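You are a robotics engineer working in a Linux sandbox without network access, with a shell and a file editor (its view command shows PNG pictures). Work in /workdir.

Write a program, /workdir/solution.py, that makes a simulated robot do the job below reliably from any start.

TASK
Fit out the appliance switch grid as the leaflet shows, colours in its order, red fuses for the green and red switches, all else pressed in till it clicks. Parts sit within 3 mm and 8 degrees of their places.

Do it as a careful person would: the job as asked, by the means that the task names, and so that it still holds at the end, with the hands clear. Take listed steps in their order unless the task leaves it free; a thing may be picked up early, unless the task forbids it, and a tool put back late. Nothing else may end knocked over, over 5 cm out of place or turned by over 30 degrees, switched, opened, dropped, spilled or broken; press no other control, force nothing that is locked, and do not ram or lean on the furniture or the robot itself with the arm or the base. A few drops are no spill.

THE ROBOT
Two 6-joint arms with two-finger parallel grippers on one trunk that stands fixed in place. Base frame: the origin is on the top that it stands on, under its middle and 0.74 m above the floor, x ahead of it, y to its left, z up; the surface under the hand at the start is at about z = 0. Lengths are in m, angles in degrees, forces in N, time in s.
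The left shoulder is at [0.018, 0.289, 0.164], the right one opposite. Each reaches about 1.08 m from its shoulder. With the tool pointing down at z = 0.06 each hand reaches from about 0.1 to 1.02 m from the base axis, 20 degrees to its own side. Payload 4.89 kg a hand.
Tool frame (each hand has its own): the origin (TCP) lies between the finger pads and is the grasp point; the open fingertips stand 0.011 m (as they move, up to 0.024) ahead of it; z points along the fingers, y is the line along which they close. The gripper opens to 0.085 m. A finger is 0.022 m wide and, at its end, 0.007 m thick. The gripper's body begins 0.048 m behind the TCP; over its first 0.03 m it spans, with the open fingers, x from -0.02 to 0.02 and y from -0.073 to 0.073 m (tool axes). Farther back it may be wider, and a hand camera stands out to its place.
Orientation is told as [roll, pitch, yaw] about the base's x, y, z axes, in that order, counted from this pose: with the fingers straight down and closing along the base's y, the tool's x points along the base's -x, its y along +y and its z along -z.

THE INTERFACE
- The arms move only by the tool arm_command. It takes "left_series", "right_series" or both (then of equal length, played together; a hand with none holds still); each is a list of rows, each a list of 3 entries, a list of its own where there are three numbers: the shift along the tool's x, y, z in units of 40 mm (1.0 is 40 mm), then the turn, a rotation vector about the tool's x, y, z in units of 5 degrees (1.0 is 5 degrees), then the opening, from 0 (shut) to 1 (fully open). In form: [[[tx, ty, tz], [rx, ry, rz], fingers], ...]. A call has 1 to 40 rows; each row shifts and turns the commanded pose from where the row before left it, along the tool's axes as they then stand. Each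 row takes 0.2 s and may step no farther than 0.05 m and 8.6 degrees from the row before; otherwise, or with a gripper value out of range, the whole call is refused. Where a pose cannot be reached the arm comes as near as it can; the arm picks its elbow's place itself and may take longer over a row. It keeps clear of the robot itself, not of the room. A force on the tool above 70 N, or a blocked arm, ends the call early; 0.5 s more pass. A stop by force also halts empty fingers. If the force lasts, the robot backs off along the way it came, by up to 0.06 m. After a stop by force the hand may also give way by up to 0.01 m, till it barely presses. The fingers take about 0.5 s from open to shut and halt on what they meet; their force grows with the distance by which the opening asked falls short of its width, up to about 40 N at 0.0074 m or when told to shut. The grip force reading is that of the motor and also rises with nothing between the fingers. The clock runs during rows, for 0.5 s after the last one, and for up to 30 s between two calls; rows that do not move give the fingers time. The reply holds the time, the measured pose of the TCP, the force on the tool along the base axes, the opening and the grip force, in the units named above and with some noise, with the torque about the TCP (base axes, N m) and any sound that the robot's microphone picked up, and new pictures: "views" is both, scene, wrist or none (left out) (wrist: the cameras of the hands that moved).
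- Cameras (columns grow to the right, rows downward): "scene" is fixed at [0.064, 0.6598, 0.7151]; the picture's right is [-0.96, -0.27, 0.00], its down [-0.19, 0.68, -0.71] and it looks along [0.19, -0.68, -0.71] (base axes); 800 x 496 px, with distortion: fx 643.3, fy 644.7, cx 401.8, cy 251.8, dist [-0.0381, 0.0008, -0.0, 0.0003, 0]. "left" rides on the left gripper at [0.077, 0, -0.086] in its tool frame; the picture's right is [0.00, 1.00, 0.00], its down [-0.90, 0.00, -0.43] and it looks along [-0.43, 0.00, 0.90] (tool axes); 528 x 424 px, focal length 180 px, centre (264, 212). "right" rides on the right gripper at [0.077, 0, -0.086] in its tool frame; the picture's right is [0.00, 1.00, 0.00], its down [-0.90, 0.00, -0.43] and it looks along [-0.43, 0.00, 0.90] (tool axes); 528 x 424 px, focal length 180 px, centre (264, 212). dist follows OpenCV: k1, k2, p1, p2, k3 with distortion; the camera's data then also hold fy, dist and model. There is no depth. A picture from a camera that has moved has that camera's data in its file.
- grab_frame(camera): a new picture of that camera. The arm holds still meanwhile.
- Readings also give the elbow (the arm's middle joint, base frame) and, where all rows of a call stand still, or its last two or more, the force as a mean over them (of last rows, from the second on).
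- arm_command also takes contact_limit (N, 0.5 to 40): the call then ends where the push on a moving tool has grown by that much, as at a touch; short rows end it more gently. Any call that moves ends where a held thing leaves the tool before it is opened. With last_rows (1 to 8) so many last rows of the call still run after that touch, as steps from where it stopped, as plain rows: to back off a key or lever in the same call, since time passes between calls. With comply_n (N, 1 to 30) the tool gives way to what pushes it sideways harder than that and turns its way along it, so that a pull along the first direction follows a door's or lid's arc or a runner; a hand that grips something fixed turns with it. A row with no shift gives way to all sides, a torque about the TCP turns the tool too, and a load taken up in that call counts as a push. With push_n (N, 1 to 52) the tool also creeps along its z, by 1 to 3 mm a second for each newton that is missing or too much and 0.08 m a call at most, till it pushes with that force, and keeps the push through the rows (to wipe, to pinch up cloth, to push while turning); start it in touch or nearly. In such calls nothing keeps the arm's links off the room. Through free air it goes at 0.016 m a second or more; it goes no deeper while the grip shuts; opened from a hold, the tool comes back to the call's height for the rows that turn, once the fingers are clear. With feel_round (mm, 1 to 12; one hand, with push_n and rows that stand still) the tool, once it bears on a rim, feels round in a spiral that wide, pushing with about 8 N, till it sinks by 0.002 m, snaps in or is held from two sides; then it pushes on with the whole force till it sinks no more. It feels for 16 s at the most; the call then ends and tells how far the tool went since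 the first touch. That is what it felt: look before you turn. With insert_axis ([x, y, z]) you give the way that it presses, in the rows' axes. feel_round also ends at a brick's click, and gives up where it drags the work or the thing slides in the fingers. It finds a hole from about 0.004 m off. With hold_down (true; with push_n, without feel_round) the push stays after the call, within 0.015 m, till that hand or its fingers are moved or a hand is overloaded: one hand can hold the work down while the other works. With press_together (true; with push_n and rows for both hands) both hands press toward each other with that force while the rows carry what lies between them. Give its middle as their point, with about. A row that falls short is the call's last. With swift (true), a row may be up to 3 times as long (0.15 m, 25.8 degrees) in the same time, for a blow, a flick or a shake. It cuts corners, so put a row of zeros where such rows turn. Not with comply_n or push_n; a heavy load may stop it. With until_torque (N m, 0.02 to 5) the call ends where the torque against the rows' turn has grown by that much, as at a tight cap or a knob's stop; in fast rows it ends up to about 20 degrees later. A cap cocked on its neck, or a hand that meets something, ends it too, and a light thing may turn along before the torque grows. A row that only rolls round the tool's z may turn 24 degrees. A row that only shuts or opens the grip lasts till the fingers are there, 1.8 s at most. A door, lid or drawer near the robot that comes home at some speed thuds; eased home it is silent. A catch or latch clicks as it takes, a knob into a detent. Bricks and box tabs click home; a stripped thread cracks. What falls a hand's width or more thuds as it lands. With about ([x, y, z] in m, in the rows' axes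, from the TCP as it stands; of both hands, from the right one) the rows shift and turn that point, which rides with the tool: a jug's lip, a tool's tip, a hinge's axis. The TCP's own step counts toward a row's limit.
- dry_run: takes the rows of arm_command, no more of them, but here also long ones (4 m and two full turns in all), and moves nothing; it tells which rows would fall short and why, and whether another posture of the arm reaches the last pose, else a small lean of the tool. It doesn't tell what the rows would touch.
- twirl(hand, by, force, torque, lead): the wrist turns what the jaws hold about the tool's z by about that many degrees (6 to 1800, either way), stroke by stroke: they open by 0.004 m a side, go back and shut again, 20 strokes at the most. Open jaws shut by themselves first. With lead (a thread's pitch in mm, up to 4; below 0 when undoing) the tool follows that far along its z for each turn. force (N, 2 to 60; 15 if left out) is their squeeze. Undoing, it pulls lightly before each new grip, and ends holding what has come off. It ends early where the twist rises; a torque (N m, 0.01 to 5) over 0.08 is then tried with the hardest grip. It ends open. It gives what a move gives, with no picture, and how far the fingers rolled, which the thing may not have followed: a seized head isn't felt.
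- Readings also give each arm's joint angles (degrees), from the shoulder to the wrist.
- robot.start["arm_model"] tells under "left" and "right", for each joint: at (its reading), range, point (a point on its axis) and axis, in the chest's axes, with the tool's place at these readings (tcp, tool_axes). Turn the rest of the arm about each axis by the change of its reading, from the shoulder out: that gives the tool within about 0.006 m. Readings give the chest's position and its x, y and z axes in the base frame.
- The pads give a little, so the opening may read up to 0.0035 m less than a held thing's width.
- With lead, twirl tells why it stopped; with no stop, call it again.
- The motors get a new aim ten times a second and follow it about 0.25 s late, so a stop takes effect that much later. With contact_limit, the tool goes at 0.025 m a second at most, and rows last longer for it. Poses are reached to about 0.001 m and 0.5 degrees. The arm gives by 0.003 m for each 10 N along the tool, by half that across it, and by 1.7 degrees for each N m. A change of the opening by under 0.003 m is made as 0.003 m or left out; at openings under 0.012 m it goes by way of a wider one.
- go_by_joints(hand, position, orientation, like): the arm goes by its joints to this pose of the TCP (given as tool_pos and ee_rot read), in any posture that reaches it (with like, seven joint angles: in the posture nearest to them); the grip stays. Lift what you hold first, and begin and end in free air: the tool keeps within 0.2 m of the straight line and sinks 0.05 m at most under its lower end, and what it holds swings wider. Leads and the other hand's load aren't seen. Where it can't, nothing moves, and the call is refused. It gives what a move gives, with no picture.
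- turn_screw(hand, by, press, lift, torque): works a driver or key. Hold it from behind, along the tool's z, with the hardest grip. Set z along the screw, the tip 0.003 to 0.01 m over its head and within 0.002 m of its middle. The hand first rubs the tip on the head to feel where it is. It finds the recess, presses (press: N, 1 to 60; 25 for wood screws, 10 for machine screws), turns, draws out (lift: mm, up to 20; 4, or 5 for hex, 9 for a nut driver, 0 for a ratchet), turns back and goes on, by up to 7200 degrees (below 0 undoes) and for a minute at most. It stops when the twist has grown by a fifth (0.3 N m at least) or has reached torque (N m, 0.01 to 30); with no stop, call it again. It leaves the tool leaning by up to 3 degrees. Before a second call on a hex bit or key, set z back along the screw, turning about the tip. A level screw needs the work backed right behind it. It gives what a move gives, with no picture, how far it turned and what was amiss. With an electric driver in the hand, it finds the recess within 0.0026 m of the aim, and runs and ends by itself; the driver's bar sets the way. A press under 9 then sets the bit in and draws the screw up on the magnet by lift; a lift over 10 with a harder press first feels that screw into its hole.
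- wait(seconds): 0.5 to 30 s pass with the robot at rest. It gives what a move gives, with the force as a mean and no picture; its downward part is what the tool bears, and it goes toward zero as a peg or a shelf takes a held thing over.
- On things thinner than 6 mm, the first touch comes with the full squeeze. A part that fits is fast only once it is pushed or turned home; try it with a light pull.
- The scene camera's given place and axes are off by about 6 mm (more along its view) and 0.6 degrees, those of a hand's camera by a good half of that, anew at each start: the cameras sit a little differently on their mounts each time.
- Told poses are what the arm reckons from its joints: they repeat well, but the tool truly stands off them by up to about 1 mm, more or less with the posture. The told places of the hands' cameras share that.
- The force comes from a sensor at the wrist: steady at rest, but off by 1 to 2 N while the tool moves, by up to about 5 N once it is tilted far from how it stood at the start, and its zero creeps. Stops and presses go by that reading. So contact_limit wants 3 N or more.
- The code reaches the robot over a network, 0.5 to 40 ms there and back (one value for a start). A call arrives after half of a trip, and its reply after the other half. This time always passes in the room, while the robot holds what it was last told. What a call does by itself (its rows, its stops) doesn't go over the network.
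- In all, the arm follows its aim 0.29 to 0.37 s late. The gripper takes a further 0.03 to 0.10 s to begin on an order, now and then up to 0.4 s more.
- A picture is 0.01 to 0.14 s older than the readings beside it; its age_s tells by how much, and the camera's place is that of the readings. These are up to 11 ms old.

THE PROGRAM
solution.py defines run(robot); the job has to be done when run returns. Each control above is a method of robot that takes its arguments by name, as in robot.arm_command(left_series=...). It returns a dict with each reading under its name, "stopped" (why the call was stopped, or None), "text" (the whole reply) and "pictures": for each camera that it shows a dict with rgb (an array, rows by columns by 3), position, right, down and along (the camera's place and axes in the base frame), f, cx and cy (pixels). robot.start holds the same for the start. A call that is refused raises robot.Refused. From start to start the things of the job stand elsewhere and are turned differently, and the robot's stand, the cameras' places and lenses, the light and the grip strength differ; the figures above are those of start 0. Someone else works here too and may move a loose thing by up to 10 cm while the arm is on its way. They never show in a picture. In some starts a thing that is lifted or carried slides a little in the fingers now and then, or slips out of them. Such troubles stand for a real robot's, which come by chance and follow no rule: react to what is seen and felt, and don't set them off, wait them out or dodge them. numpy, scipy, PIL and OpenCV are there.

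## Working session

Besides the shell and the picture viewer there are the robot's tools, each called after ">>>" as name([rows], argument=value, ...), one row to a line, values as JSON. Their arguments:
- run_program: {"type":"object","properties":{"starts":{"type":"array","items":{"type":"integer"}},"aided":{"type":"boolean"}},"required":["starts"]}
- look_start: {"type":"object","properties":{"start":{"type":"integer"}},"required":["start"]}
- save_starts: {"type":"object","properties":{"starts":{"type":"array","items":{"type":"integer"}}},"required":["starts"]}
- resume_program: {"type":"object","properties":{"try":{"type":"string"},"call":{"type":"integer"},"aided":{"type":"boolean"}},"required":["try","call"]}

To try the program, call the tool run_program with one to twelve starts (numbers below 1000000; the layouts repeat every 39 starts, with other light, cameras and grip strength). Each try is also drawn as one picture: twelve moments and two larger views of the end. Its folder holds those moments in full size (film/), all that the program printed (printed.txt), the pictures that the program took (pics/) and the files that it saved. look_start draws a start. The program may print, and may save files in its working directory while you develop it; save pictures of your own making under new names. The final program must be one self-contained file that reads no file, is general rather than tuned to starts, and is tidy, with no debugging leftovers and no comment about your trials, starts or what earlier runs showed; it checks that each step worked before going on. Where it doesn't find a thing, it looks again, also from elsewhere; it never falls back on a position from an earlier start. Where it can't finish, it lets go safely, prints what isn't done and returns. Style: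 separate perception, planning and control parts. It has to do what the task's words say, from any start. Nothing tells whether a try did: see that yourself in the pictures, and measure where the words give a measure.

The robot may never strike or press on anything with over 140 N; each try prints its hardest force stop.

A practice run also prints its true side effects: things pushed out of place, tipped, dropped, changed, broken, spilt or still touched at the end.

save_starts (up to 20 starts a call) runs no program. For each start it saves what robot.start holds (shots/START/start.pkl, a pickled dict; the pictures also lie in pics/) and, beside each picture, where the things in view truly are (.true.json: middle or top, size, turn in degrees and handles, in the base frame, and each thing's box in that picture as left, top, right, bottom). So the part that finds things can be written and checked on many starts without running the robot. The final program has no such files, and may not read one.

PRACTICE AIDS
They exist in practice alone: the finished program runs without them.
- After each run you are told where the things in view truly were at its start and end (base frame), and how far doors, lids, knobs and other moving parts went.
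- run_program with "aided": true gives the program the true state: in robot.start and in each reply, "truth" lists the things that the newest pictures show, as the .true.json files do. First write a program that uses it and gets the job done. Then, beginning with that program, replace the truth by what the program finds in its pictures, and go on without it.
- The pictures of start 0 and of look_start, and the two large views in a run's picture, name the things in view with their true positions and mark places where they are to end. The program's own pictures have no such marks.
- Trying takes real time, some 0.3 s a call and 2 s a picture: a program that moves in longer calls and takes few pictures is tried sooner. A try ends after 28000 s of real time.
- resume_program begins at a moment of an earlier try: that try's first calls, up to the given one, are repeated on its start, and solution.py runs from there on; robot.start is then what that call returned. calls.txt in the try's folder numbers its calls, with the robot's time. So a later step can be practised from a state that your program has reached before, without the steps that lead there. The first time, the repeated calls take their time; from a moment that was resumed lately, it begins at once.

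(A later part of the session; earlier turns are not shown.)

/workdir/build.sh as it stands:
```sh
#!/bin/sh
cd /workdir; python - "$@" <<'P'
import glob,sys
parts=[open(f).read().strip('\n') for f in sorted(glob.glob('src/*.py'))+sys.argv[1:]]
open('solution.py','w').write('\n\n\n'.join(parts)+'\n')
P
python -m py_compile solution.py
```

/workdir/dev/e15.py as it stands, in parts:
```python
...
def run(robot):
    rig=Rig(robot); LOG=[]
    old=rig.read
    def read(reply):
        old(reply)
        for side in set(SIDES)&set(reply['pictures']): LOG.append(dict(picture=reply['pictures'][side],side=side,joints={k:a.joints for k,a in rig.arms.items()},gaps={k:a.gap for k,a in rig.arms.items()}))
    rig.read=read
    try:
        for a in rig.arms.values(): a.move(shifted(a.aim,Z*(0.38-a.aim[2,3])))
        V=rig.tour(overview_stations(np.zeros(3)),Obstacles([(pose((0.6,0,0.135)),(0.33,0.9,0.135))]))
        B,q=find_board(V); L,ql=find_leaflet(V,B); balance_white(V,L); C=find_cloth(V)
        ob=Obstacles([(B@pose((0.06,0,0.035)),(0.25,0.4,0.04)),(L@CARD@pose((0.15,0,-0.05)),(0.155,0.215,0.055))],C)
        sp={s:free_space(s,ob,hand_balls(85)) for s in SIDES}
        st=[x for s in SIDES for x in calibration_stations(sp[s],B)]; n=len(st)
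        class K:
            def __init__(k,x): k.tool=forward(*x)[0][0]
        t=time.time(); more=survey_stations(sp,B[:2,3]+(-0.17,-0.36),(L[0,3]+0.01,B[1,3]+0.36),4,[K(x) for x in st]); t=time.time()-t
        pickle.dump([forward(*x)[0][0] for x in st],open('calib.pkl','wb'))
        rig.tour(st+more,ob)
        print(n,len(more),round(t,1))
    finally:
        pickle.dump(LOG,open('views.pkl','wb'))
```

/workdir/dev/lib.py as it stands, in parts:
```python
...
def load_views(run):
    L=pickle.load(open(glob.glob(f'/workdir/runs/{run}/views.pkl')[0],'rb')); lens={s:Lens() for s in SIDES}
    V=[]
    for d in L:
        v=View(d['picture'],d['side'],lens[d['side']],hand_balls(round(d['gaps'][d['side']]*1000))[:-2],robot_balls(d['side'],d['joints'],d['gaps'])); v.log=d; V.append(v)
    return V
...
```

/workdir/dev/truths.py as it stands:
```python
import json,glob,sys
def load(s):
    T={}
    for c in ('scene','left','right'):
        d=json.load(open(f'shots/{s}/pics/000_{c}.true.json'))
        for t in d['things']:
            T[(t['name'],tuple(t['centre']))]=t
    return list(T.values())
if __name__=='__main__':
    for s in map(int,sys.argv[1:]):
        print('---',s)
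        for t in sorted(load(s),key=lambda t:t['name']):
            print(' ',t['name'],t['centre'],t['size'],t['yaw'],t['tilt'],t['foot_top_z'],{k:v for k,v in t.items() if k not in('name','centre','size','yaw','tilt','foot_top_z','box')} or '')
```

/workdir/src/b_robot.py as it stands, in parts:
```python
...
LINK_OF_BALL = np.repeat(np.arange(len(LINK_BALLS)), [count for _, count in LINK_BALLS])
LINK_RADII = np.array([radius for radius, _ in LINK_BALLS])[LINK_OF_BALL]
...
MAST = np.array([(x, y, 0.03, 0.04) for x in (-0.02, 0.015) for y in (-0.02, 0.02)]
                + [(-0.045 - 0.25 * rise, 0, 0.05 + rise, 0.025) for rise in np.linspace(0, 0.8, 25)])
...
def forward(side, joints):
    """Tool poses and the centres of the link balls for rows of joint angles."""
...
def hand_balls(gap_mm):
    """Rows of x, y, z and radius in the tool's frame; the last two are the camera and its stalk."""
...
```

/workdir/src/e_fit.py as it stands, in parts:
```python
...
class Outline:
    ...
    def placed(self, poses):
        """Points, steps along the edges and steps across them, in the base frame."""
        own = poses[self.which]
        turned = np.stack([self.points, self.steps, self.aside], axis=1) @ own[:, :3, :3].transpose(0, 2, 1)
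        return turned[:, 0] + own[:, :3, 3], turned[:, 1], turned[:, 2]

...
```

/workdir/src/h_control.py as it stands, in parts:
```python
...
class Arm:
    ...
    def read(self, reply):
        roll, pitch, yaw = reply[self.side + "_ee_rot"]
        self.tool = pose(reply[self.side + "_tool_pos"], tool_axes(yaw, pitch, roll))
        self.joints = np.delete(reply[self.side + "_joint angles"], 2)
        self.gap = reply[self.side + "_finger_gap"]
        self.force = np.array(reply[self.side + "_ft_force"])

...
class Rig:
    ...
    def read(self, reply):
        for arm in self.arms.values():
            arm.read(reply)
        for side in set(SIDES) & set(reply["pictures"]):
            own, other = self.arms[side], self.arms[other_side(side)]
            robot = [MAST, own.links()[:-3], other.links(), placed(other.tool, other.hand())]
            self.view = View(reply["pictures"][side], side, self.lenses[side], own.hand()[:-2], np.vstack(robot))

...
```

>>> run_program(starts=[78,79,81,92,93,94,98,99,103,104,106,115])

```text
start 78: the program ran to its end; ended at 162 s after 94 calls; force stops 0; side effects: none; picture: runs/015_start78/film.png
truly, at the start (base frame, m): brown fuse middle [0.24, -0.207, 0.025], turned -90.0 degrees; red fuse middle [0.24, -0.165, 0.025], turned -90.0 degrees; brown fuse middle [0.24, -0.249, 0.025], turned -90.0 degrees; red fuse middle [0.24, -0.291, 0.025], turned -90.0 degrees; blue fridge switch middle [0.246, 0.144, 0.025], turned -113.0 degrees; fuse holder middle [0.319, 0.125, 0.024], turned 38.0 degrees; fuse cap middle [0.487, -0.064, 0.009], turned 98.0 degrees; green hood switch middle [0.162, -0.102, 0.013], turned 59.0 degrees; fuse holder middle [0.171, -0.023, 0.012], turned 171.0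 degrees; fuse cap middle [0.346, -0.2, 0.021], turned 76.0 degrees; yellow washer switch middle [0.245, 0.223, 0.034], turned -90.0 degrees; fuse holder middle [0.185, 0.157, 0.019], turned -180.0 degrees; fuse cap middle [0.308, -0.243, 0.021], turned -108.0 degrees; red hob switch middle [0.166, 0.064, 0.013], turned 124.0 degrees; fuse holder middle [0.184, 0.22, 0.019], turned -170.0 degrees; fuse cap middle [0.273, -0.232, 0.021], turned 159.0 degrees
truly, at the end (base frame, m): brown fuse middle [0.24, -0.207, 0.025], turned -90.0 degrees; red fuse middle [0.24, -0.165, 0.025], turned -90.0 degrees; brown fuse middle [0.24, -0.249, 0.025], turned -90.0 degrees; red fuse middle [0.24, -0.291, 0.025], turned -90.0 degrees; blue fridge switch middle [0.246, 0.144, 0.025], turned -113.0 degrees; fuse holder middle [0.319, 0.125, 0.024], turned 38.0 degrees; fuse cap middle [0.487, -0.064, 0.009], turned 98.0 degrees; green hood switch middle [0.162, -0.102, 0.013], turned 59.0 degrees; fuse holder middle [0.171, -0.023, 0.012], turned 171.0 degrees; fuse cap middle [0.346, -0.2, 0.021], turned 76.0 degrees; yellow washer switch middle [0.245, 0.223, 0.034], turned -90.0 degrees; fuse holder middle [0.185, 0.157, 0.019], turned -180.0 degrees; fuse cap middle [0.308, -0.243, 0.021], turned -108.0 degrees; red hob switch middle [0.166, 0.064, 0.013], turned 124.0 degrees; fuse holder middle [0.184, 0.22, 0.019], turned -170.0 degrees; fuse cap middle [0.273, -0.232, 0.021], turned 159.0 degrees
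10 22 1.6

start 79: the program ran to its end; ended at 147 s after 84 calls; force stops 0; side effects: none; picture: runs/015_start79/film.png
truly, at the start (base frame, m): blue fridge switch middle [0.174, 0.104, 0.013], turned -84.0 degrees; fuse holder middle [0.325, 0.135, 0.031], turned -90.0 degrees; fuse cap middle [0.189, -0.114, 0.009], turned 170.0 degrees; green hood switch middle [0.269, 0.137, 0.025], turned -141.0 degrees; fuse holder middle [0.325, 0.181, 0.031], turned -90.0 degrees; fuse cap middle [0.477, -0.043, 0.009], turned -71.0 degrees; yellow washer switch middle [0.235, 0.313, 0.02], turned 87.0 degrees; fuse holder middle [0.153, 0.234, 0.012], turned 143.0 degrees; fuse cap middle [0.27, -0.201, 0.021], turned 126.0 degrees; red hob switch middle [0.178, 0.169, 0.018], turned 176.0 degrees; fuse holder middle [0.319, 0.297, 0.024], turned -153.0 degrees; fuse cap middle [0.333, -0.194, 0.021], turned 122.0 degrees; cover plate middle [0.41, 0.21, 0.024], turned -90.0 degrees; cover plate middle [0.41, -0.19, 0.024], turned -90.0 degrees; name strip middle [0.477, 0.142, 0.007], turned -87.0 degrees; switch grid leaflet middle [0.616, 0.014, 0.133], turned -93.0 degrees
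truly, at the end (base frame, m): blue fridge switch middle [0.174, 0.104, 0.013], turned -84.0 degrees; fuse holder middle [0.325, 0.135, 0.031], turned -90.0 degrees; fuse cap middle [0.189, -0.114, 0.009], turned 170.0 degrees; green hood switch middle [0.269, 0.137, 0.025], turned -141.0 degrees; fuse holder middle [0.262, 0.239, 0.031], turned -91.0 degrees; fuse cap middle [0.477, -0.043, 0.009], turned -71.0 degrees; yellow washer switch middle [0.235, 0.313, 0.02], turned 87.0 degrees; fuse holder middle [0.153, 0.234, 0.012], turned 143.0 degrees; fuse cap middle [0.27, -0.201, 0.021], turned 126.0 degrees; red hob switch middle [0.178, 0.169, 0.018], turned 176.0 degrees; fuse holder middle [0.319, 0.297, 0.024], turned -153.0 degrees; fuse cap middle [0.333, -0.194, 0.021], turned 122.0 degrees; cover plate middle [0.41, 0.21, 0.024], turned -90.0 degrees; cover plate middle [0.41, -0.19, 0.024], turned -90.0 degrees; name strip middle [0.477, 0.142, 0.007], turned -87.0 degrees; blue work t-shirt middle [0.378, 0.479, 0.054], its own corners (two of the hem, then the upper outer ends) [[0.467, 0.45, 0.002], [0.418, 0.468, 0.001], [0.481, 0.54, 0.016], [0.451, 0.522, 0.005]], the middle of its top edge [0.348, 0.484, 0.098], 10% lying open
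10 18 1.0

start 81: the program crashed; ended at 59 s after 35 calls; force stops 0; side effects: none; picture: runs/015_start81/film.png
truly, at the start (base frame, m): blue fridge switch middle [0.25, 0.186, 0.025], turned -113.0 degrees; fuse holder middle [0.477, 0.002, 0.019], turned 10.0 degrees; fuse cap middle [0.521, -0.06, 0.008], turned -66.0 degrees; green hood switch middle [0.16, 0.046, 0.013], turned 93.0 degrees; fuse holder middle [0.488, 0.082, 0.012], turned -10.0 degrees; fuse cap middle [0.19, -0.106, 0.009], turned -135.0 degrees; yellow washer switch middle [0.242, 0.319, 0.018], turned 91.0 degrees; fuse holder middle [0.163, 0.098, 0.012], turned 136.0 degrees; fuse cap middle [0.282, -0.238, 0.021], turned 150.0 degrees; red hob switch middle [0.484, 0.23, 0.013], turned 19.0 degrees; fuse holder middle [0.294, 0.296, 0.024], turned 169.0 degrees; fuse cap middle [0.3, -0.197, 0.021], turned 79.0 degrees; cover plate middle [0.41, 0.21, 0.024], turned -90.0 degrees; cover plate middle [0.41, -0.19, 0.024], turned -90.0 degrees; name strip middle [0.42, 0.01, 0.025], turned -90.0 degrees; switch grid leaflet middle [0.626, 0.043, 0.133], turned -89.0 degrees
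truly, at the end (base frame, m): brown fuse middle [0.24, -0.157, 0.025], turned -90.0 degrees; red fuse middle [0.24, -0.115, 0.025], turned -90.0 degrees; brown fuse middle [0.24, -0.199, 0.025], turned -90.0 degrees; red fuse middle [0.24, -0.241, 0.025], turned -90.0 degrees; blue fridge switch middle [0.25, 0.186, 0.025], turned -113.0 degrees; fuse holder middle [0.477, 0.002, 0.019], turned 10.0 degrees; fuse cap middle [0.521, -0.06, 0.008], turned -66.0 degrees; green hood switch middle [0.16, 0.046, 0.013], turned 93.0 degrees; fuse holder middle [0.488, 0.082, 0.012], turned -10.0 degrees; fuse cap middle [0.19, -0.106, 0.009], turned -135.0 degrees; yellow washer switch middle [0.242, 0.319, 0.018], turned 91.0 degrees; fuse holder middle [0.163, 0.098, 0.012], turned 136.0 degrees; fuse cap middle [0.282, -0.238, 0.021], turned 150.0 degrees; red hob switch middle [0.484, 0.23, 0.013], turned 19.0 degrees; fuse holder middle [0.294, 0.296, 0.024], turned 169.0 degrees; fuse cap middle [0.3, -0.197, 0.021], turned 79.0 degrees
Traceback (most recent call last):
  File "solution.py", line 1123, in run
    rig.tour(st+more,ob)
    ~~~~~~~~^^^^^^^^^^^^
  File "solution.py", line 1095, in tour
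    views.append(self.travel(side, joints, obstacles, picture=True))
                 ~~~~~~~~~~~^^^^^^^^^^^^^^^^^^^^^^^^^^^^^^^^^^^^^^^
  File "solution.py", line 1087, in travel
    arm.follow(route, picture)
    ~~~~~~~~~~^^^^^^^^^^^^^^^^
  File "solution.py", line 1030, in follow
    self._expect(self.play(poses + poses[-1:], picture, rehearse=True), poses[-1])
                 ~~~~~~~~~^^^^^^^^^^^^^^^^^^^^^^^^^^^^^^^^^^^^^^^^^^^^
  File "solution.py", line 1007, in play
    raise Trouble("the arm cannot follow the way")
<run_path>.Trouble: the arm cannot follow the way

start 92: the program crashed; ended at 87 s after 53 calls; force stops 0; side effects: none; picture: runs/015_start92/film.png
truly, at the start (base frame, m): blue fridge switch middle [0.245, 0.227, 0.034], turned -90.0 degrees; fuse holder middle [0.297, 0.146, 0.024], turned 13.0 degrees; fuse cap middle [0.458, 0.037, 0.021], turned -4.0 degrees; green hood switch middle [0.157, 0.124, 0.013], turned 72.0 degrees; fuse holder middle [0.308, 0.206, 0.024], turned 21.0 degrees; fuse cap middle [0.203, 0.123, 0.021], turned 89.0 degrees; yellow washer switch middle [0.245, 0.273, 0.034], turned -90.0 degrees; fuse holder middle [0.18, 0.192, 0.019], turned -115.0 degrees; fuse cap middle [0.286, -0.202, 0.021], turned 92.0 degrees; red hob switch middle [0.245, 0.181, 0.034], turned -90.0 degrees; fuse holder middle [0.344, 0.276, 0.024], turned -69.0 degrees; fuse cap middle [0.272, -0.244, 0.021], turned 71.0 degrees; cover plate middle [0.41, 0.21, 0.024], turned -90.0 degrees; cover plate middle [0.41, -0.19, 0.024], turned -90.0 degrees; name strip middle [0.42, 0.01, 0.025], turned -90.0 degrees; switch grid leaflet middle [0.626, -0.009, 0.133], turned -87.0 degrees
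truly, at the end (base frame, m): brown fuse middle [0.24, -0.157, 0.025], turned -90.0 degrees; red fuse middle [0.24, -0.115, 0.025], turned -90.0 degrees; brown fuse middle [0.24, -0.199, 0.025], turned -90.0 degrees; red fuse middle [0.24, -0.241, 0.025], turned -90.0 degrees; blue fridge switch middle [0.245, 0.227, 0.034], turned -90.0 degrees; fuse holder middle [0.297, 0.146, 0.024], turned 13.0 degrees; fuse cap middle [0.458, 0.037, 0.021], turned -4.0 degrees; green hood switch middle [0.157, 0.124, 0.013], turned 72.0 degrees; fuse holder middle [0.308, 0.206, 0.024], turned 21.0 degrees; fuse cap middle [0.203, 0.123, 0.021], turned 89.0 degrees; yellow washer switch middle [0.245, 0.273, 0.034], turned -90.0 degrees; fuse holder middle [0.18, 0.192, 0.019], turned -115.0 degrees; fuse cap middle [0.286, -0.202, 0.021], turned 92.0 degrees; red hob switch middle [0.245, 0.181, 0.034], turned -90.0 degrees; fuse holder middle [0.344, 0.276, 0.024], turned -69.0 degrees; fuse cap middle [0.272, -0.244, 0.021], turned 71.0 degrees
Traceback (most recent call last):
  File "solution.py", line 1123, in run
    rig.tour(st+more,ob)
    ~~~~~~~~^^^^^^^^^^^^
  File "solution.py", line 1095, in tour
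    views.append(self.travel(side, joints, obstacles, picture=True))
                 ~~~~~~~~~~~^^^^^^^^^^^^^^^^^^^^^^^^^^^^^^^^^^^^^^^
  File "solution.py", line 1087, in travel
    arm.follow(route, picture)
    ~~~~~~~~~~^^^^^^^^^^^^^^^^
  File "solution.py", line 1030, in follow
    self._expect(self.play(poses + poses[-1:], picture, rehearse=True), poses[-1])
                 ~~~~~~~~~^^^^^^^^^^^^^^^^^^^^^^^^^^^^^^^^^^^^^^^^^^^^
  File "solution.py", line 1007, in play
    raise Trouble("the arm cannot follow the way")
<run_path>.Trouble: the arm cannot follow the way

start 93: the program ran to its end; ended at 149 s after 88 calls; force stops 0; side effects: none; picture: runs/015_start93/film.png
truly, at the start (base frame, m): brown fuse middle [0.24, -0.157, 0.025], turned -90.0 degrees; red fuse middle [0.24, -0.115, 0.025], turned -90.0 degrees; brown fuse middle [0.24, -0.199, 0.025], turned -90.0 degrees; blue fridge switch middle [0.163, 0.094, 0.013], turned 58.0 degrees; fuse holder middle [0.21, 0.186, 0.024], turned 100.0 degrees; fuse cap middle [0.174, -0.024, 0.009], turned -166.0 degrees; green hood switch middle [0.479, 0.019, 0.017], turned 0.0 degrees; fuse holder middle [0.315, 0.134, 0.024], turned 66.0 degrees; fuse cap middle [0.455, -0.078, 0.021], turned 162.0 degrees; yellow washer switch middle [0.234, 0.293, 0.025], turned -157.0 degrees; fuse holder middle [0.476, 0.188, 0.019], turned -10.0 degrees; fuse cap middle [0.317, -0.199, 0.021], turned 86.0 degrees; red hob switch middle [0.252, 0.125, 0.025], turned -114.0 degrees; fuse holder middle [0.304, 0.296, 0.024], turned -54.0 degrees; fuse cap middle [0.476, -0.216, 0.008], turned -91.0 degrees; cover plate middle [0.41, 0.21, 0.024], turned -90.0 degrees
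truly, at the end (base frame, m): brown fuse middle [0.24, -0.157, 0.025], turned -90.0 degrees; red fuse middle [0.24, -0.115, 0.025], turned -90.0 degrees; brown fuse middle [0.24, -0.199, 0.025], turned -90.0 degrees; red fuse middle [0.24, -0.241, 0.025], turned -90.0 degrees; blue fridge switch middle [0.163, 0.094, 0.013], turned 58.0 degrees; fuse holder middle [0.21, 0.186, 0.024], turned 100.0 degrees; fuse cap middle [0.174, -0.024, 0.009], turned -166.0 degrees; green hood switch middle [0.479, 0.019, 0.017], turned 0.0 degrees; fuse holder middle [0.315, 0.134, 0.024], turned 66.0 degrees; fuse cap middle [0.455, -0.078, 0.021], turned 162.0 degrees; yellow washer switch middle [0.234, 0.293, 0.025], turned -157.0 degrees; fuse holder middle [0.476, 0.188, 0.019], turned -10.0 degrees; fuse cap middle [0.317, -0.199, 0.021], turned 86.0 degrees; red hob switch middle [0.252, 0.125, 0.025], turned -114.0 degrees; fuse holder middle [0.304, 0.296, 0.024], turned -54.0 degrees; fuse cap middle [0.476, -0.216, 0.008], turned -91.0 degrees
10 20 1.8

start 94: the program ran to its end; ended at 170 s after 96 calls; force stops 0; side effects: none; picture: runs/015_start94/film.png
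truly, at the start (base frame, m): brown fuse middle [0.24, -0.207, 0.025], turned -90.0 degrees; red fuse middle [0.24, -0.165, 0.025], turned -90.0 degrees; brown fuse middle [0.24, -0.249, 0.025], turned -90.0 degrees; red fuse middle [0.24, -0.291, 0.025], turned -90.0 degrees; blue fridge switch middle [0.343, 0.113, 0.025], turned -90.0 degrees; fuse holder middle [0.154, 0.136, 0.012], turned 106.0 degrees; fuse cap middle [0.48, -0.102, 0.008], turned 179.0 degrees; green hood switch middle [0.245, 0.085, 0.034], turned -90.0 degrees; fuse holder middle [0.163, 0.046, 0.012], turned -136.0 degrees; fuse cap middle [0.29, 0.058, 0.021], turned 162.0 degrees; yellow washer switch middle [0.203, 0.209, 0.025], turned -113.0 degrees; fuse holder middle [0.325, 0.177, 0.031], turned -90.0 degrees; fuse cap middle [0.268, -0.283, 0.021], turned 40.0 degrees; red hob switch middle [0.245, 0.131, 0.034], turned -90.0 degrees; fuse holder middle [0.325, 0.223, 0.031], turned -90.0 degrees; fuse cap middle [0.164, -0.262, 0.009], turned 28.0 degrees
truly, at the end (base frame, m): brown fuse middle [0.24, -0.207, 0.025], turned -90.0 degrees; red fuse middle [0.24, -0.165, 0.025], turned -90.0 degrees; brown fuse middle [0.24, -0.249, 0.025], turned -90.0 degrees; red fuse middle [0.24, -0.291, 0.025], turned -90.0 degrees; blue fridge switch middle [0.343, 0.113, 0.025], turned -90.0 degrees; fuse holder middle [0.154, 0.136, 0.012], turned 106.0 degrees; fuse cap middle [0.48, -0.102, 0.008], turned 179.0 degrees; green hood switch middle [0.245, 0.085, 0.034], turned -90.0 degrees; fuse holder middle [0.163, 0.046, 0.012], turned -136.0 degrees; fuse cap middle [0.29, 0.058, 0.021], turned 162.0 degrees; yellow washer switch middle [0.203, 0.209, 0.025], turned -113.0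 degrees; fuse holder middle [0.325, 0.177, 0.031], turned -90.0 degrees; fuse cap middle [0.268, -0.283, 0.021], turned 40.0 degrees; red hob switch middle [0.245, 0.131, 0.034], turned -90.0 degrees; fuse holder middle [0.325, 0.223, 0.031], turned -90.0 degrees; fuse cap middle [0.164, -0.262, 0.009], turned 28.0 degrees
10 22 1.2

start 98: the program ran to its end; ended at 152 s after 86 calls; force stops 0; side effects: none; picture: runs/015_start98/film.png
truly, at the start (base frame, m): brown fuse middle [0.24, -0.207, 0.025], turned -90.0 degrees; red fuse middle [0.24, -0.165, 0.025], turned -90.0 degrees; brown fuse middle [0.24, -0.249, 0.025], turned -90.0 degrees; red fuse middle [0.24, -0.291, 0.025], turned -90.0 degrees; blue fridge switch middle [0.479, 0.027, 0.018], turned -2.0 degrees; fuse holder middle [0.17, -0.067, 0.012], turned 99.0 degrees; fuse cap middle [0.157, -0.205, 0.009], turned -81.0 degrees; green hood switch middle [0.406, -0.137, 0.025], turned 87.0 degrees; fuse holder middle [0.176, 0.185, 0.016], turned -167.0 degrees; fuse cap middle [0.267, -0.139, 0.021], turned 112.0 degrees; yellow washer switch middle [0.271, 0.238, 0.025], turned 101.0 degrees; fuse holder middle [0.163, 0.049, 0.012], turned -129.0 degrees; fuse cap middle [0.292, -0.259, 0.021], turned 66.0 degrees; red hob switch middle [0.325, -0.185, 0.025], turned -13.0 degrees; fuse holder middle [0.338, 0.243, 0.024], turned 28.0 degrees; fuse cap middle [0.182, -0.294, 0.008], turned -92.0 degrees
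truly, at the end (base frame, m): brown fuse middle [0.24, -0.207, 0.025], turned -90.0 degrees; red fuse middle [0.24, -0.165, 0.025], turned -90.0 degrees; brown fuse middle [0.24, -0.249, 0.025], turned -90.0 degrees; red fuse middle [0.24, -0.291, 0.025], turned -90.0 degrees; fuse holder middle [0.17, -0.067, 0.012], turned 99.0 degrees; fuse cap middle [0.157, -0.205, 0.009], turned -81.0 degrees; green hood switch middle [0.406, -0.137, 0.025], turned 87.0 degrees; fuse cap middle [0.267, -0.139, 0.021], turned 112.0 degrees; yellow washer switch middle [0.271, 0.238, 0.025], turned 101.0 degrees; fuse cap middle [0.292, -0.259, 0.021], turned 66.0 degrees; red hob switch middle [0.325, -0.185, 0.025], turned -13.0 degrees; fuse holder middle [0.338, 0.243, 0.024], turned 28.0 degrees; fuse cap middle [0.182, -0.294, 0.008], turned -92.0 degrees; cover plate middle [0.41, 0.16, 0.024], turned -90.0 degrees; cover plate middle [0.41, -0.24, 0.024], turned -90.0 degrees; name strip middle [0.42, -0.04, 0.025], turned -90.0 degrees
10 19 1.9

start 99: the program crashed; ended at 126 s after 75 calls; force stops 0; side effects: none; picture: runs/015_start99/film.png
truly, at the start (base frame, m): brown fuse middle [0.24, -0.157, 0.025], turned -90.0 degrees; red fuse middle [0.24, -0.115, 0.025], turned -90.0 degrees; brown fuse middle [0.24, -0.199, 0.025], turned -90.0 degrees; red fuse middle [0.24, -0.241, 0.025], turned -90.0 degrees; blue fridge switch middle [0.176, -0.012, 0.013], turned -7.0 degrees; fuse holder middle [0.153, 0.205, 0.012], turned 164.0 degrees; fuse cap middle [0.164, -0.165, 0.009], turned -139.0 degrees; green hood switch middle [0.178, 0.145, 0.013], turned -1.0 degrees; fuse holder middle [0.253, 0.137, 0.024], turned -164.0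 degrees; fuse cap middle [0.416, -0.047, 0.021], turned 114.0 degrees; yellow washer switch middle [0.219, 0.271, 0.025], turned 39.0 degrees; fuse holder middle [0.161, 0.061, 0.012], turned -76.0 degrees; fuse cap middle [0.315, -0.207, 0.021], turned -90.0 degrees; red hob switch middle [0.32, 0.221, 0.025], turned -91.0 degrees; fuse holder middle [0.325, 0.273, 0.031], turned -90.0 degrees; fuse cap middle [0.495, -0.209, 0.009], turned -43.0 degrees
truly, at the end (base frame, m): brown fuse middle [0.24, -0.157, 0.025], turned -90.0 degrees; red fuse middle [0.24, -0.115, 0.025], turned -90.0 degrees; brown fuse middle [0.24, -0.199, 0.025], turned -90.0 degrees; red fuse middle [0.24, -0.241, 0.025], turned -90.0 degrees; blue fridge switch middle [0.176, -0.012, 0.013], turned -7.0 degrees; fuse holder middle [0.153, 0.205, 0.012], turned 164.0 degrees; fuse cap middle [0.164, -0.165, 0.009], turned -139.0 degrees; green hood switch middle [0.178, 0.145, 0.013], turned -1.0 degrees; fuse holder middle [0.253, 0.137, 0.024], turned -164.0 degrees; fuse cap middle [0.416, -0.047, 0.021], turned 114.0 degrees; yellow washer switch middle [0.219, 0.271, 0.025], turned 39.0 degrees; fuse holder middle [0.161, 0.061, 0.012], turned -76.0 degrees; fuse cap middle [0.315, -0.207, 0.021], turned -90.0 degrees; red hob switch middle [0.32, 0.221, 0.025], turned -91.0 degrees; fuse holder middle [0.325, 0.273, 0.031], turned -90.0 degrees; fuse cap middle [0.495, -0.209, 0.009], turned -43.0 degrees
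Traceback (most recent call last):
  File "solution.py", line 1123, in run
    rig.tour(st+more,ob)
    ~~~~~~~~^^^^^^^^^^^^
  File "solution.py", line 1095, in tour
    views.append(self.travel(side, joints, obstacles, picture=True))
                 ~~~~~~~~~~~^^^^^^^^^^^^^^^^^^^^^^^^^^^^^^^^^^^^^^^
  File "solution.py", line 1087, in travel
    arm.follow(route, picture)
    ~~~~~~~~~~^^^^^^^^^^^^^^^^
  File "solution.py", line 1030, in follow
    self._expect(self.play(poses + poses[-1:], picture, rehearse=True), poses[-1])
                 ~~~~~~~~~^^^^^^^^^^^^^^^^^^^^^^^^^^^^^^^^^^^^^^^^^^^^
  File "solution.py", line 1007, in play
    raise Trouble("the arm cannot follow the way")
<run_path>.Trouble: the arm cannot follow the way

start 103: the program ran to its end; ended at 161 s after 90 calls; force stops 0; side effects: none; picture: runs/015_start103/film.png
truly, at the start (base frame, m): brown fuse middle [0.19, -0.107, 0.025], turned -90.0 degrees; red fuse middle [0.19, -0.065, 0.025], turned -90.0 degrees; brown fuse middle [0.19, -0.149, 0.025], turned -90.0 degrees; red fuse middle [0.19, -0.191, 0.025], turned -90.0 degrees; blue fridge switch middle [0.287, 0.176, 0.025], turned 33.0 degrees; fuse cap middle [0.421, 0.105, 0.009], turned -60.0 degrees; green hood switch middle [0.265, 0.235, 0.025], turned -98.0 degrees; fuse cap middle [0.435, -0.008, 0.009], turned -88.0 degrees; yellow washer switch middle [0.208, 0.331, 0.025], turned -104.0 degrees; fuse holder middle [0.176, 0.256, 0.024], turned -61.0 degrees; red hob switch middle [0.357, 0.152, 0.025], turned 109.0 degrees; fuse holder middle [0.28, 0.364, 0.02], turned 98.0 degrees; fuse cap middle [0.222, -0.158, 0.021], turned -34.0 degrees; cover plate middle [0.36, 0.26, 0.024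], turned -90.0 degrees; cover plate middle [0.36, -0.14, 0.024], turned -90.0 degrees; name strip middle [0.37, 0.06, 0.025], turned -90.0 degrees
truly, at the end (base frame, m): brown fuse middle [0.19, -0.107, 0.025], turned -90.0 degrees; red fuse middle [0.19, -0.065, 0.025], turned -90.0 degrees; brown fuse middle [0.19, -0.149, 0.025], turned -90.0 degrees; red fuse middle [0.19, -0.191, 0.025], turned -90.0 degrees; blue fridge switch middle [0.287, 0.176, 0.025], turned 33.0 degrees; fuse holder middle [0.112, 0.117, 0.012], turned -102.0 degrees; fuse cap middle [0.421, 0.105, 0.009], turned -60.0 degrees; green hood switch middle [0.265, 0.235, 0.025], turned -98.0 degrees; fuse holder middle [0.111, 0.248, 0.012], turned -85.0 degrees; fuse cap middle [0.435, -0.008, 0.009], turned -88.0 degrees; yellow washer switch middle [0.208, 0.331, 0.025], turned -104.0 degrees; fuse holder middle [0.176, 0.256, 0.024], turned -61.0 degrees; fuse cap middle [0.108, -0.17, 0.008], turned 26.0 degrees; red hob switch middle [0.357, 0.152, 0.025], turned 109.0 degrees; fuse holder middle [0.28, 0.364, 0.02], turned 98.0 degrees; fuse cap middle [0.222, -0.158, 0.021], turned -34.0 degrees
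10 21 2.5

start 104: the program ran to its end; ended at 164 s after 94 calls; force stops 0; side effects: none; picture: runs/015_start104/film.png
truly, at the start (base frame, m): brown fuse middle [0.24, -0.157, 0.025], turned -90.0 degrees; red fuse middle [0.24, -0.115, 0.025], turned -90.0 degrees; brown fuse middle [0.24, -0.199, 0.025], turned -90.0 degrees; red fuse middle [0.24, -0.241, 0.025], turned -90.0 degrees; blue fridge switch middle [0.174, 0.194, 0.013], turned 13.0 degrees; fuse holder middle [0.155, 0.124, 0.012], turned -105.0 degrees; fuse cap middle [0.385, -0.091, 0.021], turned -120.0 degrees; green hood switch middle [0.165, 0.028, 0.013], turned 70.0 degrees; fuse holder middle [0.345, 0.139, 0.024], turned -106.0 degrees; fuse cap middle [0.228, 0.104, 0.021], turned 175.0 degrees; yellow washer switch middle [0.245, 0.273, 0.034], turned -90.0 degrees; fuse holder middle [0.478, 0.222, 0.018], turned 0.0 degrees; fuse cap middle [0.315, -0.207, 0.021], turned -90.0 degrees; red hob switch middle [0.28, 0.175, 0.025], turned 34.0 degrees; fuse holder middle [0.325, 0.273, 0.031], turned -90.0 degrees; fuse cap middle [0.166, -0.181, 0.009], turned -179.0 degrees
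truly, at the end (base frame, m): brown fuse middle [0.24, -0.157, 0.025], turned -90.0 degrees; brown fuse middle [0.24, -0.199, 0.025], turned -90.0 degrees; red fuse middle [0.24, -0.241, 0.025], turned -90.0 degrees; blue fridge switch middle [0.174, 0.194, 0.013], turned 13.0 degrees; fuse holder middle [0.155, 0.124, 0.012], turned -105.0 degrees; fuse cap middle [0.385, -0.091, 0.021], turned -120.0 degrees; green hood switch middle [0.165, 0.028, 0.013], turned 70.0 degrees; fuse holder middle [0.345, 0.139, 0.024], turned -106.0 degrees; fuse cap middle [0.228, 0.104, 0.021], turned 175.0 degrees; yellow washer switch middle [0.245, 0.273, 0.034], turned -90.0 degrees; fuse holder middle [0.478, 0.222, 0.018], turned 0.0 degrees; fuse cap middle [0.315, -0.207, 0.021], turned -90.0 degrees; red hob switch middle [0.28, 0.175, 0.025], turned 34.0 degrees; fuse holder middle [0.325, 0.273, 0.031], turned -90.0 degrees; fuse cap middle [0.166, -0.181, 0.009], turned -179.0 degrees; cover plate middle [0.41, 0.21, 0.024], turned -90.0 degrees
10 23 2.3

start 106: the program crashed; ended at 87 s after 53 calls; force stops 0; side effects: none; picture: runs/015_start106/film.png
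truly, at the start (base frame, m): brown fuse middle [0.24, -0.157, 0.025], turned -90.0 degrees; red fuse middle [0.24, -0.115, 0.025], turned -90.0 degrees; brown fuse middle [0.24, -0.199, 0.025], turned -90.0 degrees; red fuse middle [0.24, -0.241, 0.025], turned -90.0 degrees; blue fridge switch middle [0.154, 0.23, 0.013], turned 161.0 degrees; fuse holder middle [0.299, 0.122, 0.024], turned 51.0 degrees; fuse cap middle [0.421, -0.091, 0.021], turned -87.0 degrees; green hood switch middle [0.178, 0.154, 0.018], turned -177.0 degrees; fuse holder middle [0.235, 0.233, 0.024], turned 70.0 degrees; fuse cap middle [0.182, -0.099, 0.008], turned -85.0 degrees; yellow washer switch middle [0.187, 0.292, 0.021], turned -160.0 degrees; fuse holder middle [0.154, 0.019, 0.012], turned 145.0 degrees; red hob switch middle [0.245, 0.181, 0.034], turned -90.0 degrees; fuse holder middle [0.302, 0.288, 0.024], turned -11.0 degrees; fuse cap middle [0.331, -0.211, 0.021], turned 138.0 degrees; cover plate middle [0.41, 0.21, 0.024], turned -90.0 degrees
truly, at the end (base frame, m): brown fuse middle [0.24, -0.157, 0.025], turned -90.0 degrees; red fuse middle [0.24, -0.115, 0.025], turned -90.0 degrees; brown fuse middle [0.24, -0.199, 0.025], turned -90.0 degrees; red fuse middle [0.24, -0.241, 0.025], turned -90.0 degrees; blue fridge switch middle [0.154, 0.23, 0.013], turned 161.0 degrees; fuse holder middle [0.299, 0.122, 0.024], turned 51.0 degrees; fuse cap middle [0.421, -0.091, 0.021], turned -87.0 degrees; green hood switch middle [0.178, 0.154, 0.018], turned -177.0 degrees; fuse holder middle [0.235, 0.233, 0.024], turned 70.0 degrees; fuse cap middle [0.182, -0.099, 0.008], turned -85.0 degrees; yellow washer switch middle [0.187, 0.292, 0.021], turned -160.0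 degrees; fuse holder middle [0.154, 0.019, 0.012], turned 145.0 degrees; fuse cap middle [0.191, -0.22, 0.009], turned -66.0 degrees; red hob switch middle [0.245, 0.181, 0.034], turned -90.0 degrees; fuse holder middle [0.302, 0.288, 0.024], turned -11.0 degrees; fuse cap middle [0.331, -0.211, 0.021], turned 138.0 degrees
Traceback (most recent call last):
  File "solution.py", line 1123, in run
    rig.tour(st+more,ob)
    ~~~~~~~~^^^^^^^^^^^^
  File "solution.py", line 1095, in tour
    views.append(self.travel(side, joints, obstacles, picture=True))
                 ~~~~~~~~~~~^^^^^^^^^^^^^^^^^^^^^^^^^^^^^^^^^^^^^^^
  File "solution.py", line 1087, in travel
    arm.follow(route, picture)
    ~~~~~~~~~~^^^^^^^^^^^^^^^^
  File "solution.py", line 1030, in follow
    self._expect(self.play(poses + poses[-1:], picture, rehearse=True), poses[-1])
                 ~~~~~~~~~^^^^^^^^^^^^^^^^^^^^^^^^^^^^^^^^^^^^^^^^^^^^
  File "solution.py", line 1007, in play
    raise Trouble("the arm cannot follow the way")
<run_path>.Trouble: the arm cannot follow the way

start 115: the program ran to its end; ended at 149 s after 86 calls; force stops 0; side effects: none; picture: runs/015_start115/film.png
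truly, at the start (base frame, m): blue fridge switch middle [0.245, 0.177, 0.034], turned -90.0 degrees; fuse holder middle [0.165, 0.125, 0.012], turned -2.0 degrees; fuse cap middle [0.496, -0.181, 0.009], turned 60.0 degrees; green hood switch middle [0.253, 0.12, 0.025], turned -1.0 degrees; fuse holder middle [0.311, 0.117, 0.024], turned 1.0 degrees; fuse cap middle [0.179, -0.048, 0.009], turned -75.0 degrees; yellow washer switch middle [0.245, 0.223, 0.034], turned -90.0 degrees; fuse holder middle [0.164, 0.028, 0.012], turned 153.0 degrees; fuse cap middle [0.349, -0.259, 0.021], turned -40.0 degrees; red hob switch middle [0.147, -0.202, 0.013], turned -179.0 degrees; fuse holder middle [0.325, 0.223, 0.031], turned -90.0 degrees; fuse cap middle [0.273, -0.259, 0.021], turned 73.0 degrees; cover plate middle [0.41, 0.16, 0.024], turned -90.0 degrees; cover plate middle [0.41, -0.24, 0.024], turned -90.0 degrees; name strip middle [0.456, -0.059, 0.019], turned 77.0 degrees; switch grid leaflet middle [0.625, -0.095, 0.133], turned -91.0 degrees
truly, at the end (base frame, m): brown fuse middle [0.24, -0.207, 0.025], turned -90.0 degrees; red fuse middle [0.24, -0.165, 0.025], turned -90.0 degrees; brown fuse middle [0.24, -0.249, 0.025], turned -90.0 degrees; red fuse middle [0.24, -0.291, 0.025], turned -90.0 degrees; blue fridge switch middle [0.245, 0.177, 0.034], turned -90.0 degrees; fuse holder middle [0.165, 0.125, 0.012], turned -2.0 degrees; fuse cap middle [0.496, -0.181, 0.009], turned 60.0 degrees; green hood switch middle [0.253, 0.12, 0.025], turned -1.0 degrees; fuse holder middle [0.311, 0.117, 0.024], turned 1.0 degrees; fuse cap middle [0.179, -0.048, 0.009], turned -75.0 degrees; yellow washer switch middle [0.245, 0.223, 0.034], turned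 -90.0 degrees; fuse holder middle [0.164, 0.028, 0.012], turned 153.0 degrees; fuse cap middle [0.349, -0.259, 0.021], turned -40.0 degrees; red hob switch middle [0.147, -0.202, 0.013], turned -179.0 degrees; fuse holder middle [0.325, 0.223, 0.031], turned -90.0 degrees; fuse cap middle [0.273, -0.259, 0.021], turned 73.0 degrees
10 19 1.9
```

```bash
cd /workdir; for s in 81 92 99 106; do tail -n 2 runs/015_start$s/calls.txt | cut -c1-400; done; python - <<'E'
exec(open('dev/lib.py').read())
for s in (81,92,99,106):
    V=load_views(f'015_start{s}'); print(s,len(V),V[-1].side,V[-1].log['joints'])
E
```

```text
34 58.6 s arm_command
35 58.6 s dry_run
52 87.0 s arm_command
53 87.0 s dry_run
74 125.7 s arm_command
75 125.8 s dry_run
52 87.3 s arm_command
53 87.4 s dry_run
81 14 right {'left': array([ 44.9, -39.5,  89.8,  49.8,  90. ,   0.1]), 'right': array([  4. , -37. , 148.3, 111.3,  89.9, -86.2])}
92 23 right {'left': array([ 44.6, -40.2,  90. ,  49.8,  89.8,  -0.3]), 'right': array([  5.8, -47.7, 150.8, 103. ,  89.9, -84.4])}
99 33 right {'left': array([ 44.3, -40.2,  89.9,  49.7,  90.1,  -0.8]), 'right': array([  5.8, -47.6, 150.9, 103.4,  90.2, -84.3])}
106 23 right {'left': array([ 45. , -39.9,  90. ,  49.9,  89.9,  -0.2]), 'right': array([  5.9, -47.7, 150.8, 103.2,  90.1, -84.1])}
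```

```bash
cd /workdir; python - <<'E'
s=open('dev/e15.py').read()
s=s.replace("    rig.read=read\n","""    rig.read=read
    of=Arm.follow
    def follow(self,postures,picture=False):
        try: of(self,postures,picture)
        except Trouble:
            print(self.side,self.joints,np.round(postures).tolist(),TEXT[-1][:700]); raise
    Arm.follow=follow
    TEXT=[]
    class R:
        start=robot.start
        def __getattr__(s,n): return getattr(robot,n)
        def dry_run(s,**k):
            r=robot.dry_run(**k); TEXT.append(r['text']); return r
    rig.robot=R()
""")
open('dev/e15b.py','w').write(s)
E
./build.sh dev/e15b.py
```

```text
(no output)
```

>>> run_program(starts=[81,92])

```text
start 81: the program crashed; ended at 59 s after 35 calls; force stops 0; side effects: none; picture: runs/016_start81/film.png
truly, at the start (base frame, m): blue fridge switch middle [0.25, 0.186, 0.025], turned -113.0 degrees; fuse holder middle [0.477, 0.002, 0.019], turned 10.0 degrees; fuse cap middle [0.521, -0.06, 0.008], turned -66.0 degrees; green hood switch middle [0.16, 0.046, 0.013], turned 93.0 degrees; fuse holder middle [0.488, 0.082, 0.012], turned -10.0 degrees; fuse cap middle [0.19, -0.106, 0.009], turned -135.0 degrees; yellow washer switch middle [0.242, 0.319, 0.018], turned 91.0 degrees; fuse holder middle [0.163, 0.098, 0.012], turned 136.0 degrees; fuse cap middle [0.282, -0.238, 0.021], turned 150.0 degrees; red hob switch middle [0.484, 0.23, 0.013], turned 19.0 degrees; fuse holder middle [0.294, 0.296, 0.024], turned 169.0 degrees; fuse cap middle [0.3, -0.197, 0.021], turned 79.0 degrees; cover plate middle [0.41, 0.21, 0.024], turned -90.0 degrees; cover plate middle [0.41, -0.19, 0.024], turned -90.0 degrees; name strip middle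 [0.42, 0.01, 0.025], turned -90.0 degrees; switch grid leaflet middle [0.626, 0.043, 0.133], turned -89.0 degrees
truly, at the end (base frame, m): brown fuse middle [0.24, -0.157, 0.025], turned -90.0 degrees; red fuse middle [0.24, -0.115, 0.025], turned -90.0 degrees; brown fuse middle [0.24, -0.199, 0.025], turned -90.0 degrees; red fuse middle [0.24, -0.241, 0.025], turned -90.0 degrees; blue fridge switch middle [0.25, 0.186, 0.025], turned -113.0 degrees; fuse holder middle [0.477, 0.002, 0.019], turned 10.0 degrees; fuse cap middle [0.521, -0.06, 0.008], turned -66.0 degrees; green hood switch middle [0.16, 0.046, 0.013], turned 93.0 degrees; fuse holder middle [0.488, 0.082, 0.012], turned -10.0 degrees; fuse cap middle [0.19, -0.106, 0.009], turned -135.0 degrees; yellow washer switch middle [0.242, 0.319, 0.018], turned 91.0 degrees; fuse holder middle [0.163, 0.098, 0.012], turned 136.0 degrees; fuse cap middle [0.282, -0.238, 0.021], turned 150.0 degrees; red hob switch middle [0.484, 0.23, 0.013], turned 19.0 degrees; fuse holder middle [0.294, 0.296, 0.024], turned 169.0 degrees; fuse cap middle [0.3, -0.197, 0.021], turned 79.0 degrees
right [  4.5 -36.8 148.3 111.7  90.3 -85.3] [[31.0, -51.0, 151.0, 100.0, 90.0, -59.0]] right hand would fall short: row 5 (row 5: the arm would meet the robot's body; short by 0.01 m and 0.0 degrees; no clear posture reaches the last pose from here; it does with the tool turned by [0.0, -15.0, 0.0] degrees about the base axes)
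Traceback (most recent call last):
  File "solution.py", line 1136, in run
    rig.tour(st+more,ob)
    ~~~~~~~~^^^^^^^^^^^^
  File "solution.py", line 1095, in tour
    views.append(self.travel(side, joints, obstacles, picture=True))
                 ~~~~~~~~~~~^^^^^^^^^^^^^^^^^^^^^^^^^^^^^^^^^^^^^^^
  File "solution.py", line 1087, in travel
    arm.follow(route, picture)
    ~~~~~~~~~~^^^^^^^^^^^^^^^^
  File "solution.py", line 1114, in follow
    try: of(self,postures,picture)
         ~~^^^^^^^^^^^^^^^^^^^^^^^
  File "solution.py", line 1030, in follow
    self._expect(self.play(poses + poses[-1:], picture, rehearse=True), poses[-1])
                 ~~~~~~~~~^^^^^^^^^^^^^^^^^^^^^^^^^^^^^^^^^^^^^^^^^^^^
  File "solution.py", line 1007, in play
    raise Trouble("the arm cannot follow the way")
<run_path>.Trouble: the arm cannot follow the way

start 92: the program ran to its end; ended at 152 s after 88 calls; force stops 0; side effects: none; picture: runs/016_start92/film.png
truly, at the start (base frame, m): blue fridge switch middle [0.245, 0.227, 0.034], turned -90.0 degrees; fuse holder middle [0.297, 0.146, 0.024], turned 13.0 degrees; fuse cap middle [0.458, 0.037, 0.021], turned -4.0 degrees; green hood switch middle [0.157, 0.124, 0.013], turned 72.0 degrees; fuse holder middle [0.308, 0.206, 0.024], turned 21.0 degrees; fuse cap middle [0.203, 0.123, 0.021], turned 89.0 degrees; yellow washer switch middle [0.245, 0.273, 0.034], turned -90.0 degrees; fuse holder middle [0.18, 0.192, 0.019], turned -115.0 degrees; fuse cap middle [0.286, -0.202, 0.021], turned 92.0 degrees; red hob switch middle [0.245, 0.181, 0.034], turned -90.0 degrees; fuse holder middle [0.344, 0.276, 0.024], turned -69.0 degrees; fuse cap middle [0.272, -0.244, 0.021], turned 71.0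 degrees; cover plate middle [0.41, 0.21, 0.024], turned -90.0 degrees; cover plate middle [0.41, -0.19, 0.024], turned -90.0 degrees; name strip middle [0.42, 0.01, 0.025], turned -90.0 degrees; switch grid leaflet middle [0.626, -0.009, 0.133], turned -87.0 degrees
truly, at the end (base frame, m): blue fridge switch middle [0.245, 0.227, 0.034], turned -90.0 degrees; fuse holder middle [0.297, 0.146, 0.024], turned 13.0 degrees; fuse cap middle [0.458, 0.037, 0.021], turned -4.0 degrees; green hood switch middle [0.157, 0.124, 0.013], turned 72.0 degrees; fuse holder middle [0.308, 0.206, 0.024], turned 21.0 degrees; fuse cap middle [0.203, 0.123, 0.021], turned 89.0 degrees; yellow washer switch middle [0.245, 0.273, 0.034], turned -90.0 degrees; fuse holder middle [0.18, 0.192, 0.019], turned -115.0 degrees; fuse cap middle [0.286, -0.202, 0.021], turned 92.0 degrees; red hob switch middle [0.245, 0.181, 0.034], turned -90.0 degrees; fuse holder middle [0.344, 0.276, 0.024], turned -69.0 degrees; fuse cap middle [0.272, -0.244, 0.021], turned 71.0 degrees; cover plate middle [0.41, 0.21, 0.024], turned -90.0 degrees; cover plate middle [0.41, -0.19, 0.024], turned -90.0 degrees; name strip middle [0.42, 0.01, 0.025], turned -90.0 degrees; blue work t-shirt middle [0.378, 0.479, 0.054], its own corners (two of the hem, then the upper outer ends) [[0.467, 0.45, 0.002], [0.418, 0.468, 0.001], [0.481, 0.54, 0.016], [0.451, 0.522, 0.005]], the middle of its top edge [0.348, 0.484, 0.098], 10% lying open
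10 20 0.5
```

```bash
cd /workdir; python - <<'E'
exec(open('dev/lib.py').read())
names=['ped','sh1','sh2','upper','elbow','fore','w1','w2','w3']
def rep(side,q):
    T,l=forward(side,q); l=l[0]; h=placed(T[0],hand_balls(85)); L=np.c_[l,LINK_RADII]
    G={n:L[LINK_OF_BALL==k] for k,n in enumerate(names)}; G['hand']=h[:-2]; G['cam']=h[-2:]; G['mast']=MAST
    d=lambda a,b:(cdist(G[a][:,:3],G[b][:,:3])-G[a][:,3:]-G[b][:,3]).min()
    r=[(round(d(a,b)*1000),a,b) for a in ('fore','w1','w2','w3','hand','cam') for b in ('ped','sh1','sh2','upper','mast','fore') if (a,b) not in (('fore','fore'),('w1','fore'),('fore','upper'),('w2','fore'))]
    print(np.round(T[0,:3,3],3),sorted(r)[:5])
a=np.array([4.5,-36.8,148.3,111.7,90.3,-85.3]); b=np.array([31,-51,151,100,90,-59.])
for s in np.linspace(0,1,6): rep('right',a+s*(b-a))
E
cat dev/e12.py; grep -n "robot's body" -r runs/*/printed.txt | wc -l
```

```text
[ 0.26  -0.271  0.119] [(76, 'hand', 'sh2'), (78, 'w3', 'fore'), (85, 'hand', 'upper'), (93, 'w2', 'upper'), (103, 'fore', 'sh1')]
[ 0.234 -0.255  0.121] [(65, 'hand', 'sh2'), (74, 'hand', 'upper'), (78, 'w3', 'fore'), (90, 'w2', 'upper'), (99, 'fore', 'sh1')]
[ 0.207 -0.242  0.122] [(55, 'hand', 'sh2'), (64, 'hand', 'upper'), (78, 'w3', 'fore'), (88, 'w2', 'upper'), (93, 'cam', 'sh2')]
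[ 0.18  -0.233  0.122] [(44, 'hand', 'sh2'), (55, 'hand', 'upper'), (76, 'cam', 'sh2'), (78, 'w3', 'fore'), (80, 'cam', 'sh1')]
[ 0.152 -0.227  0.122] [(35, 'hand', 'sh2'), (46, 'hand', 'upper'), (60, 'cam', 'sh2'), (65, 'cam', 'sh1'), (76, 'w3', 'sh2')]
[ 0.124 -0.225  0.121] [(26, 'hand', 'sh2'), (40, 'hand', 'upper'), (44, 'cam', 'sh2'), (51, 'cam', 'sh1'), (65, 'w3', 'sh2')]
def run(robot):
    R=Hand(robot,'right')
    R.grip(0); st(R,'shut')
    for y in (0.011+0.063,0.011-0.063,0.011):
        R.line(pose((0.339+(0.022 if y==0.011 else 0),y,0.10),tool_axes(90)))
        down(R,0.03,contact_limit=6); st(R,'touch')
        for f in (20,30,40,50):
            r=still(R,8,push_n=f); st(R,'push')
        R.line(shifted(R.T,Z*0.03)); 
    r=R.line(shifted(R.T,Z*0.03),views='wrist'); truth(r,'plate')
3
```

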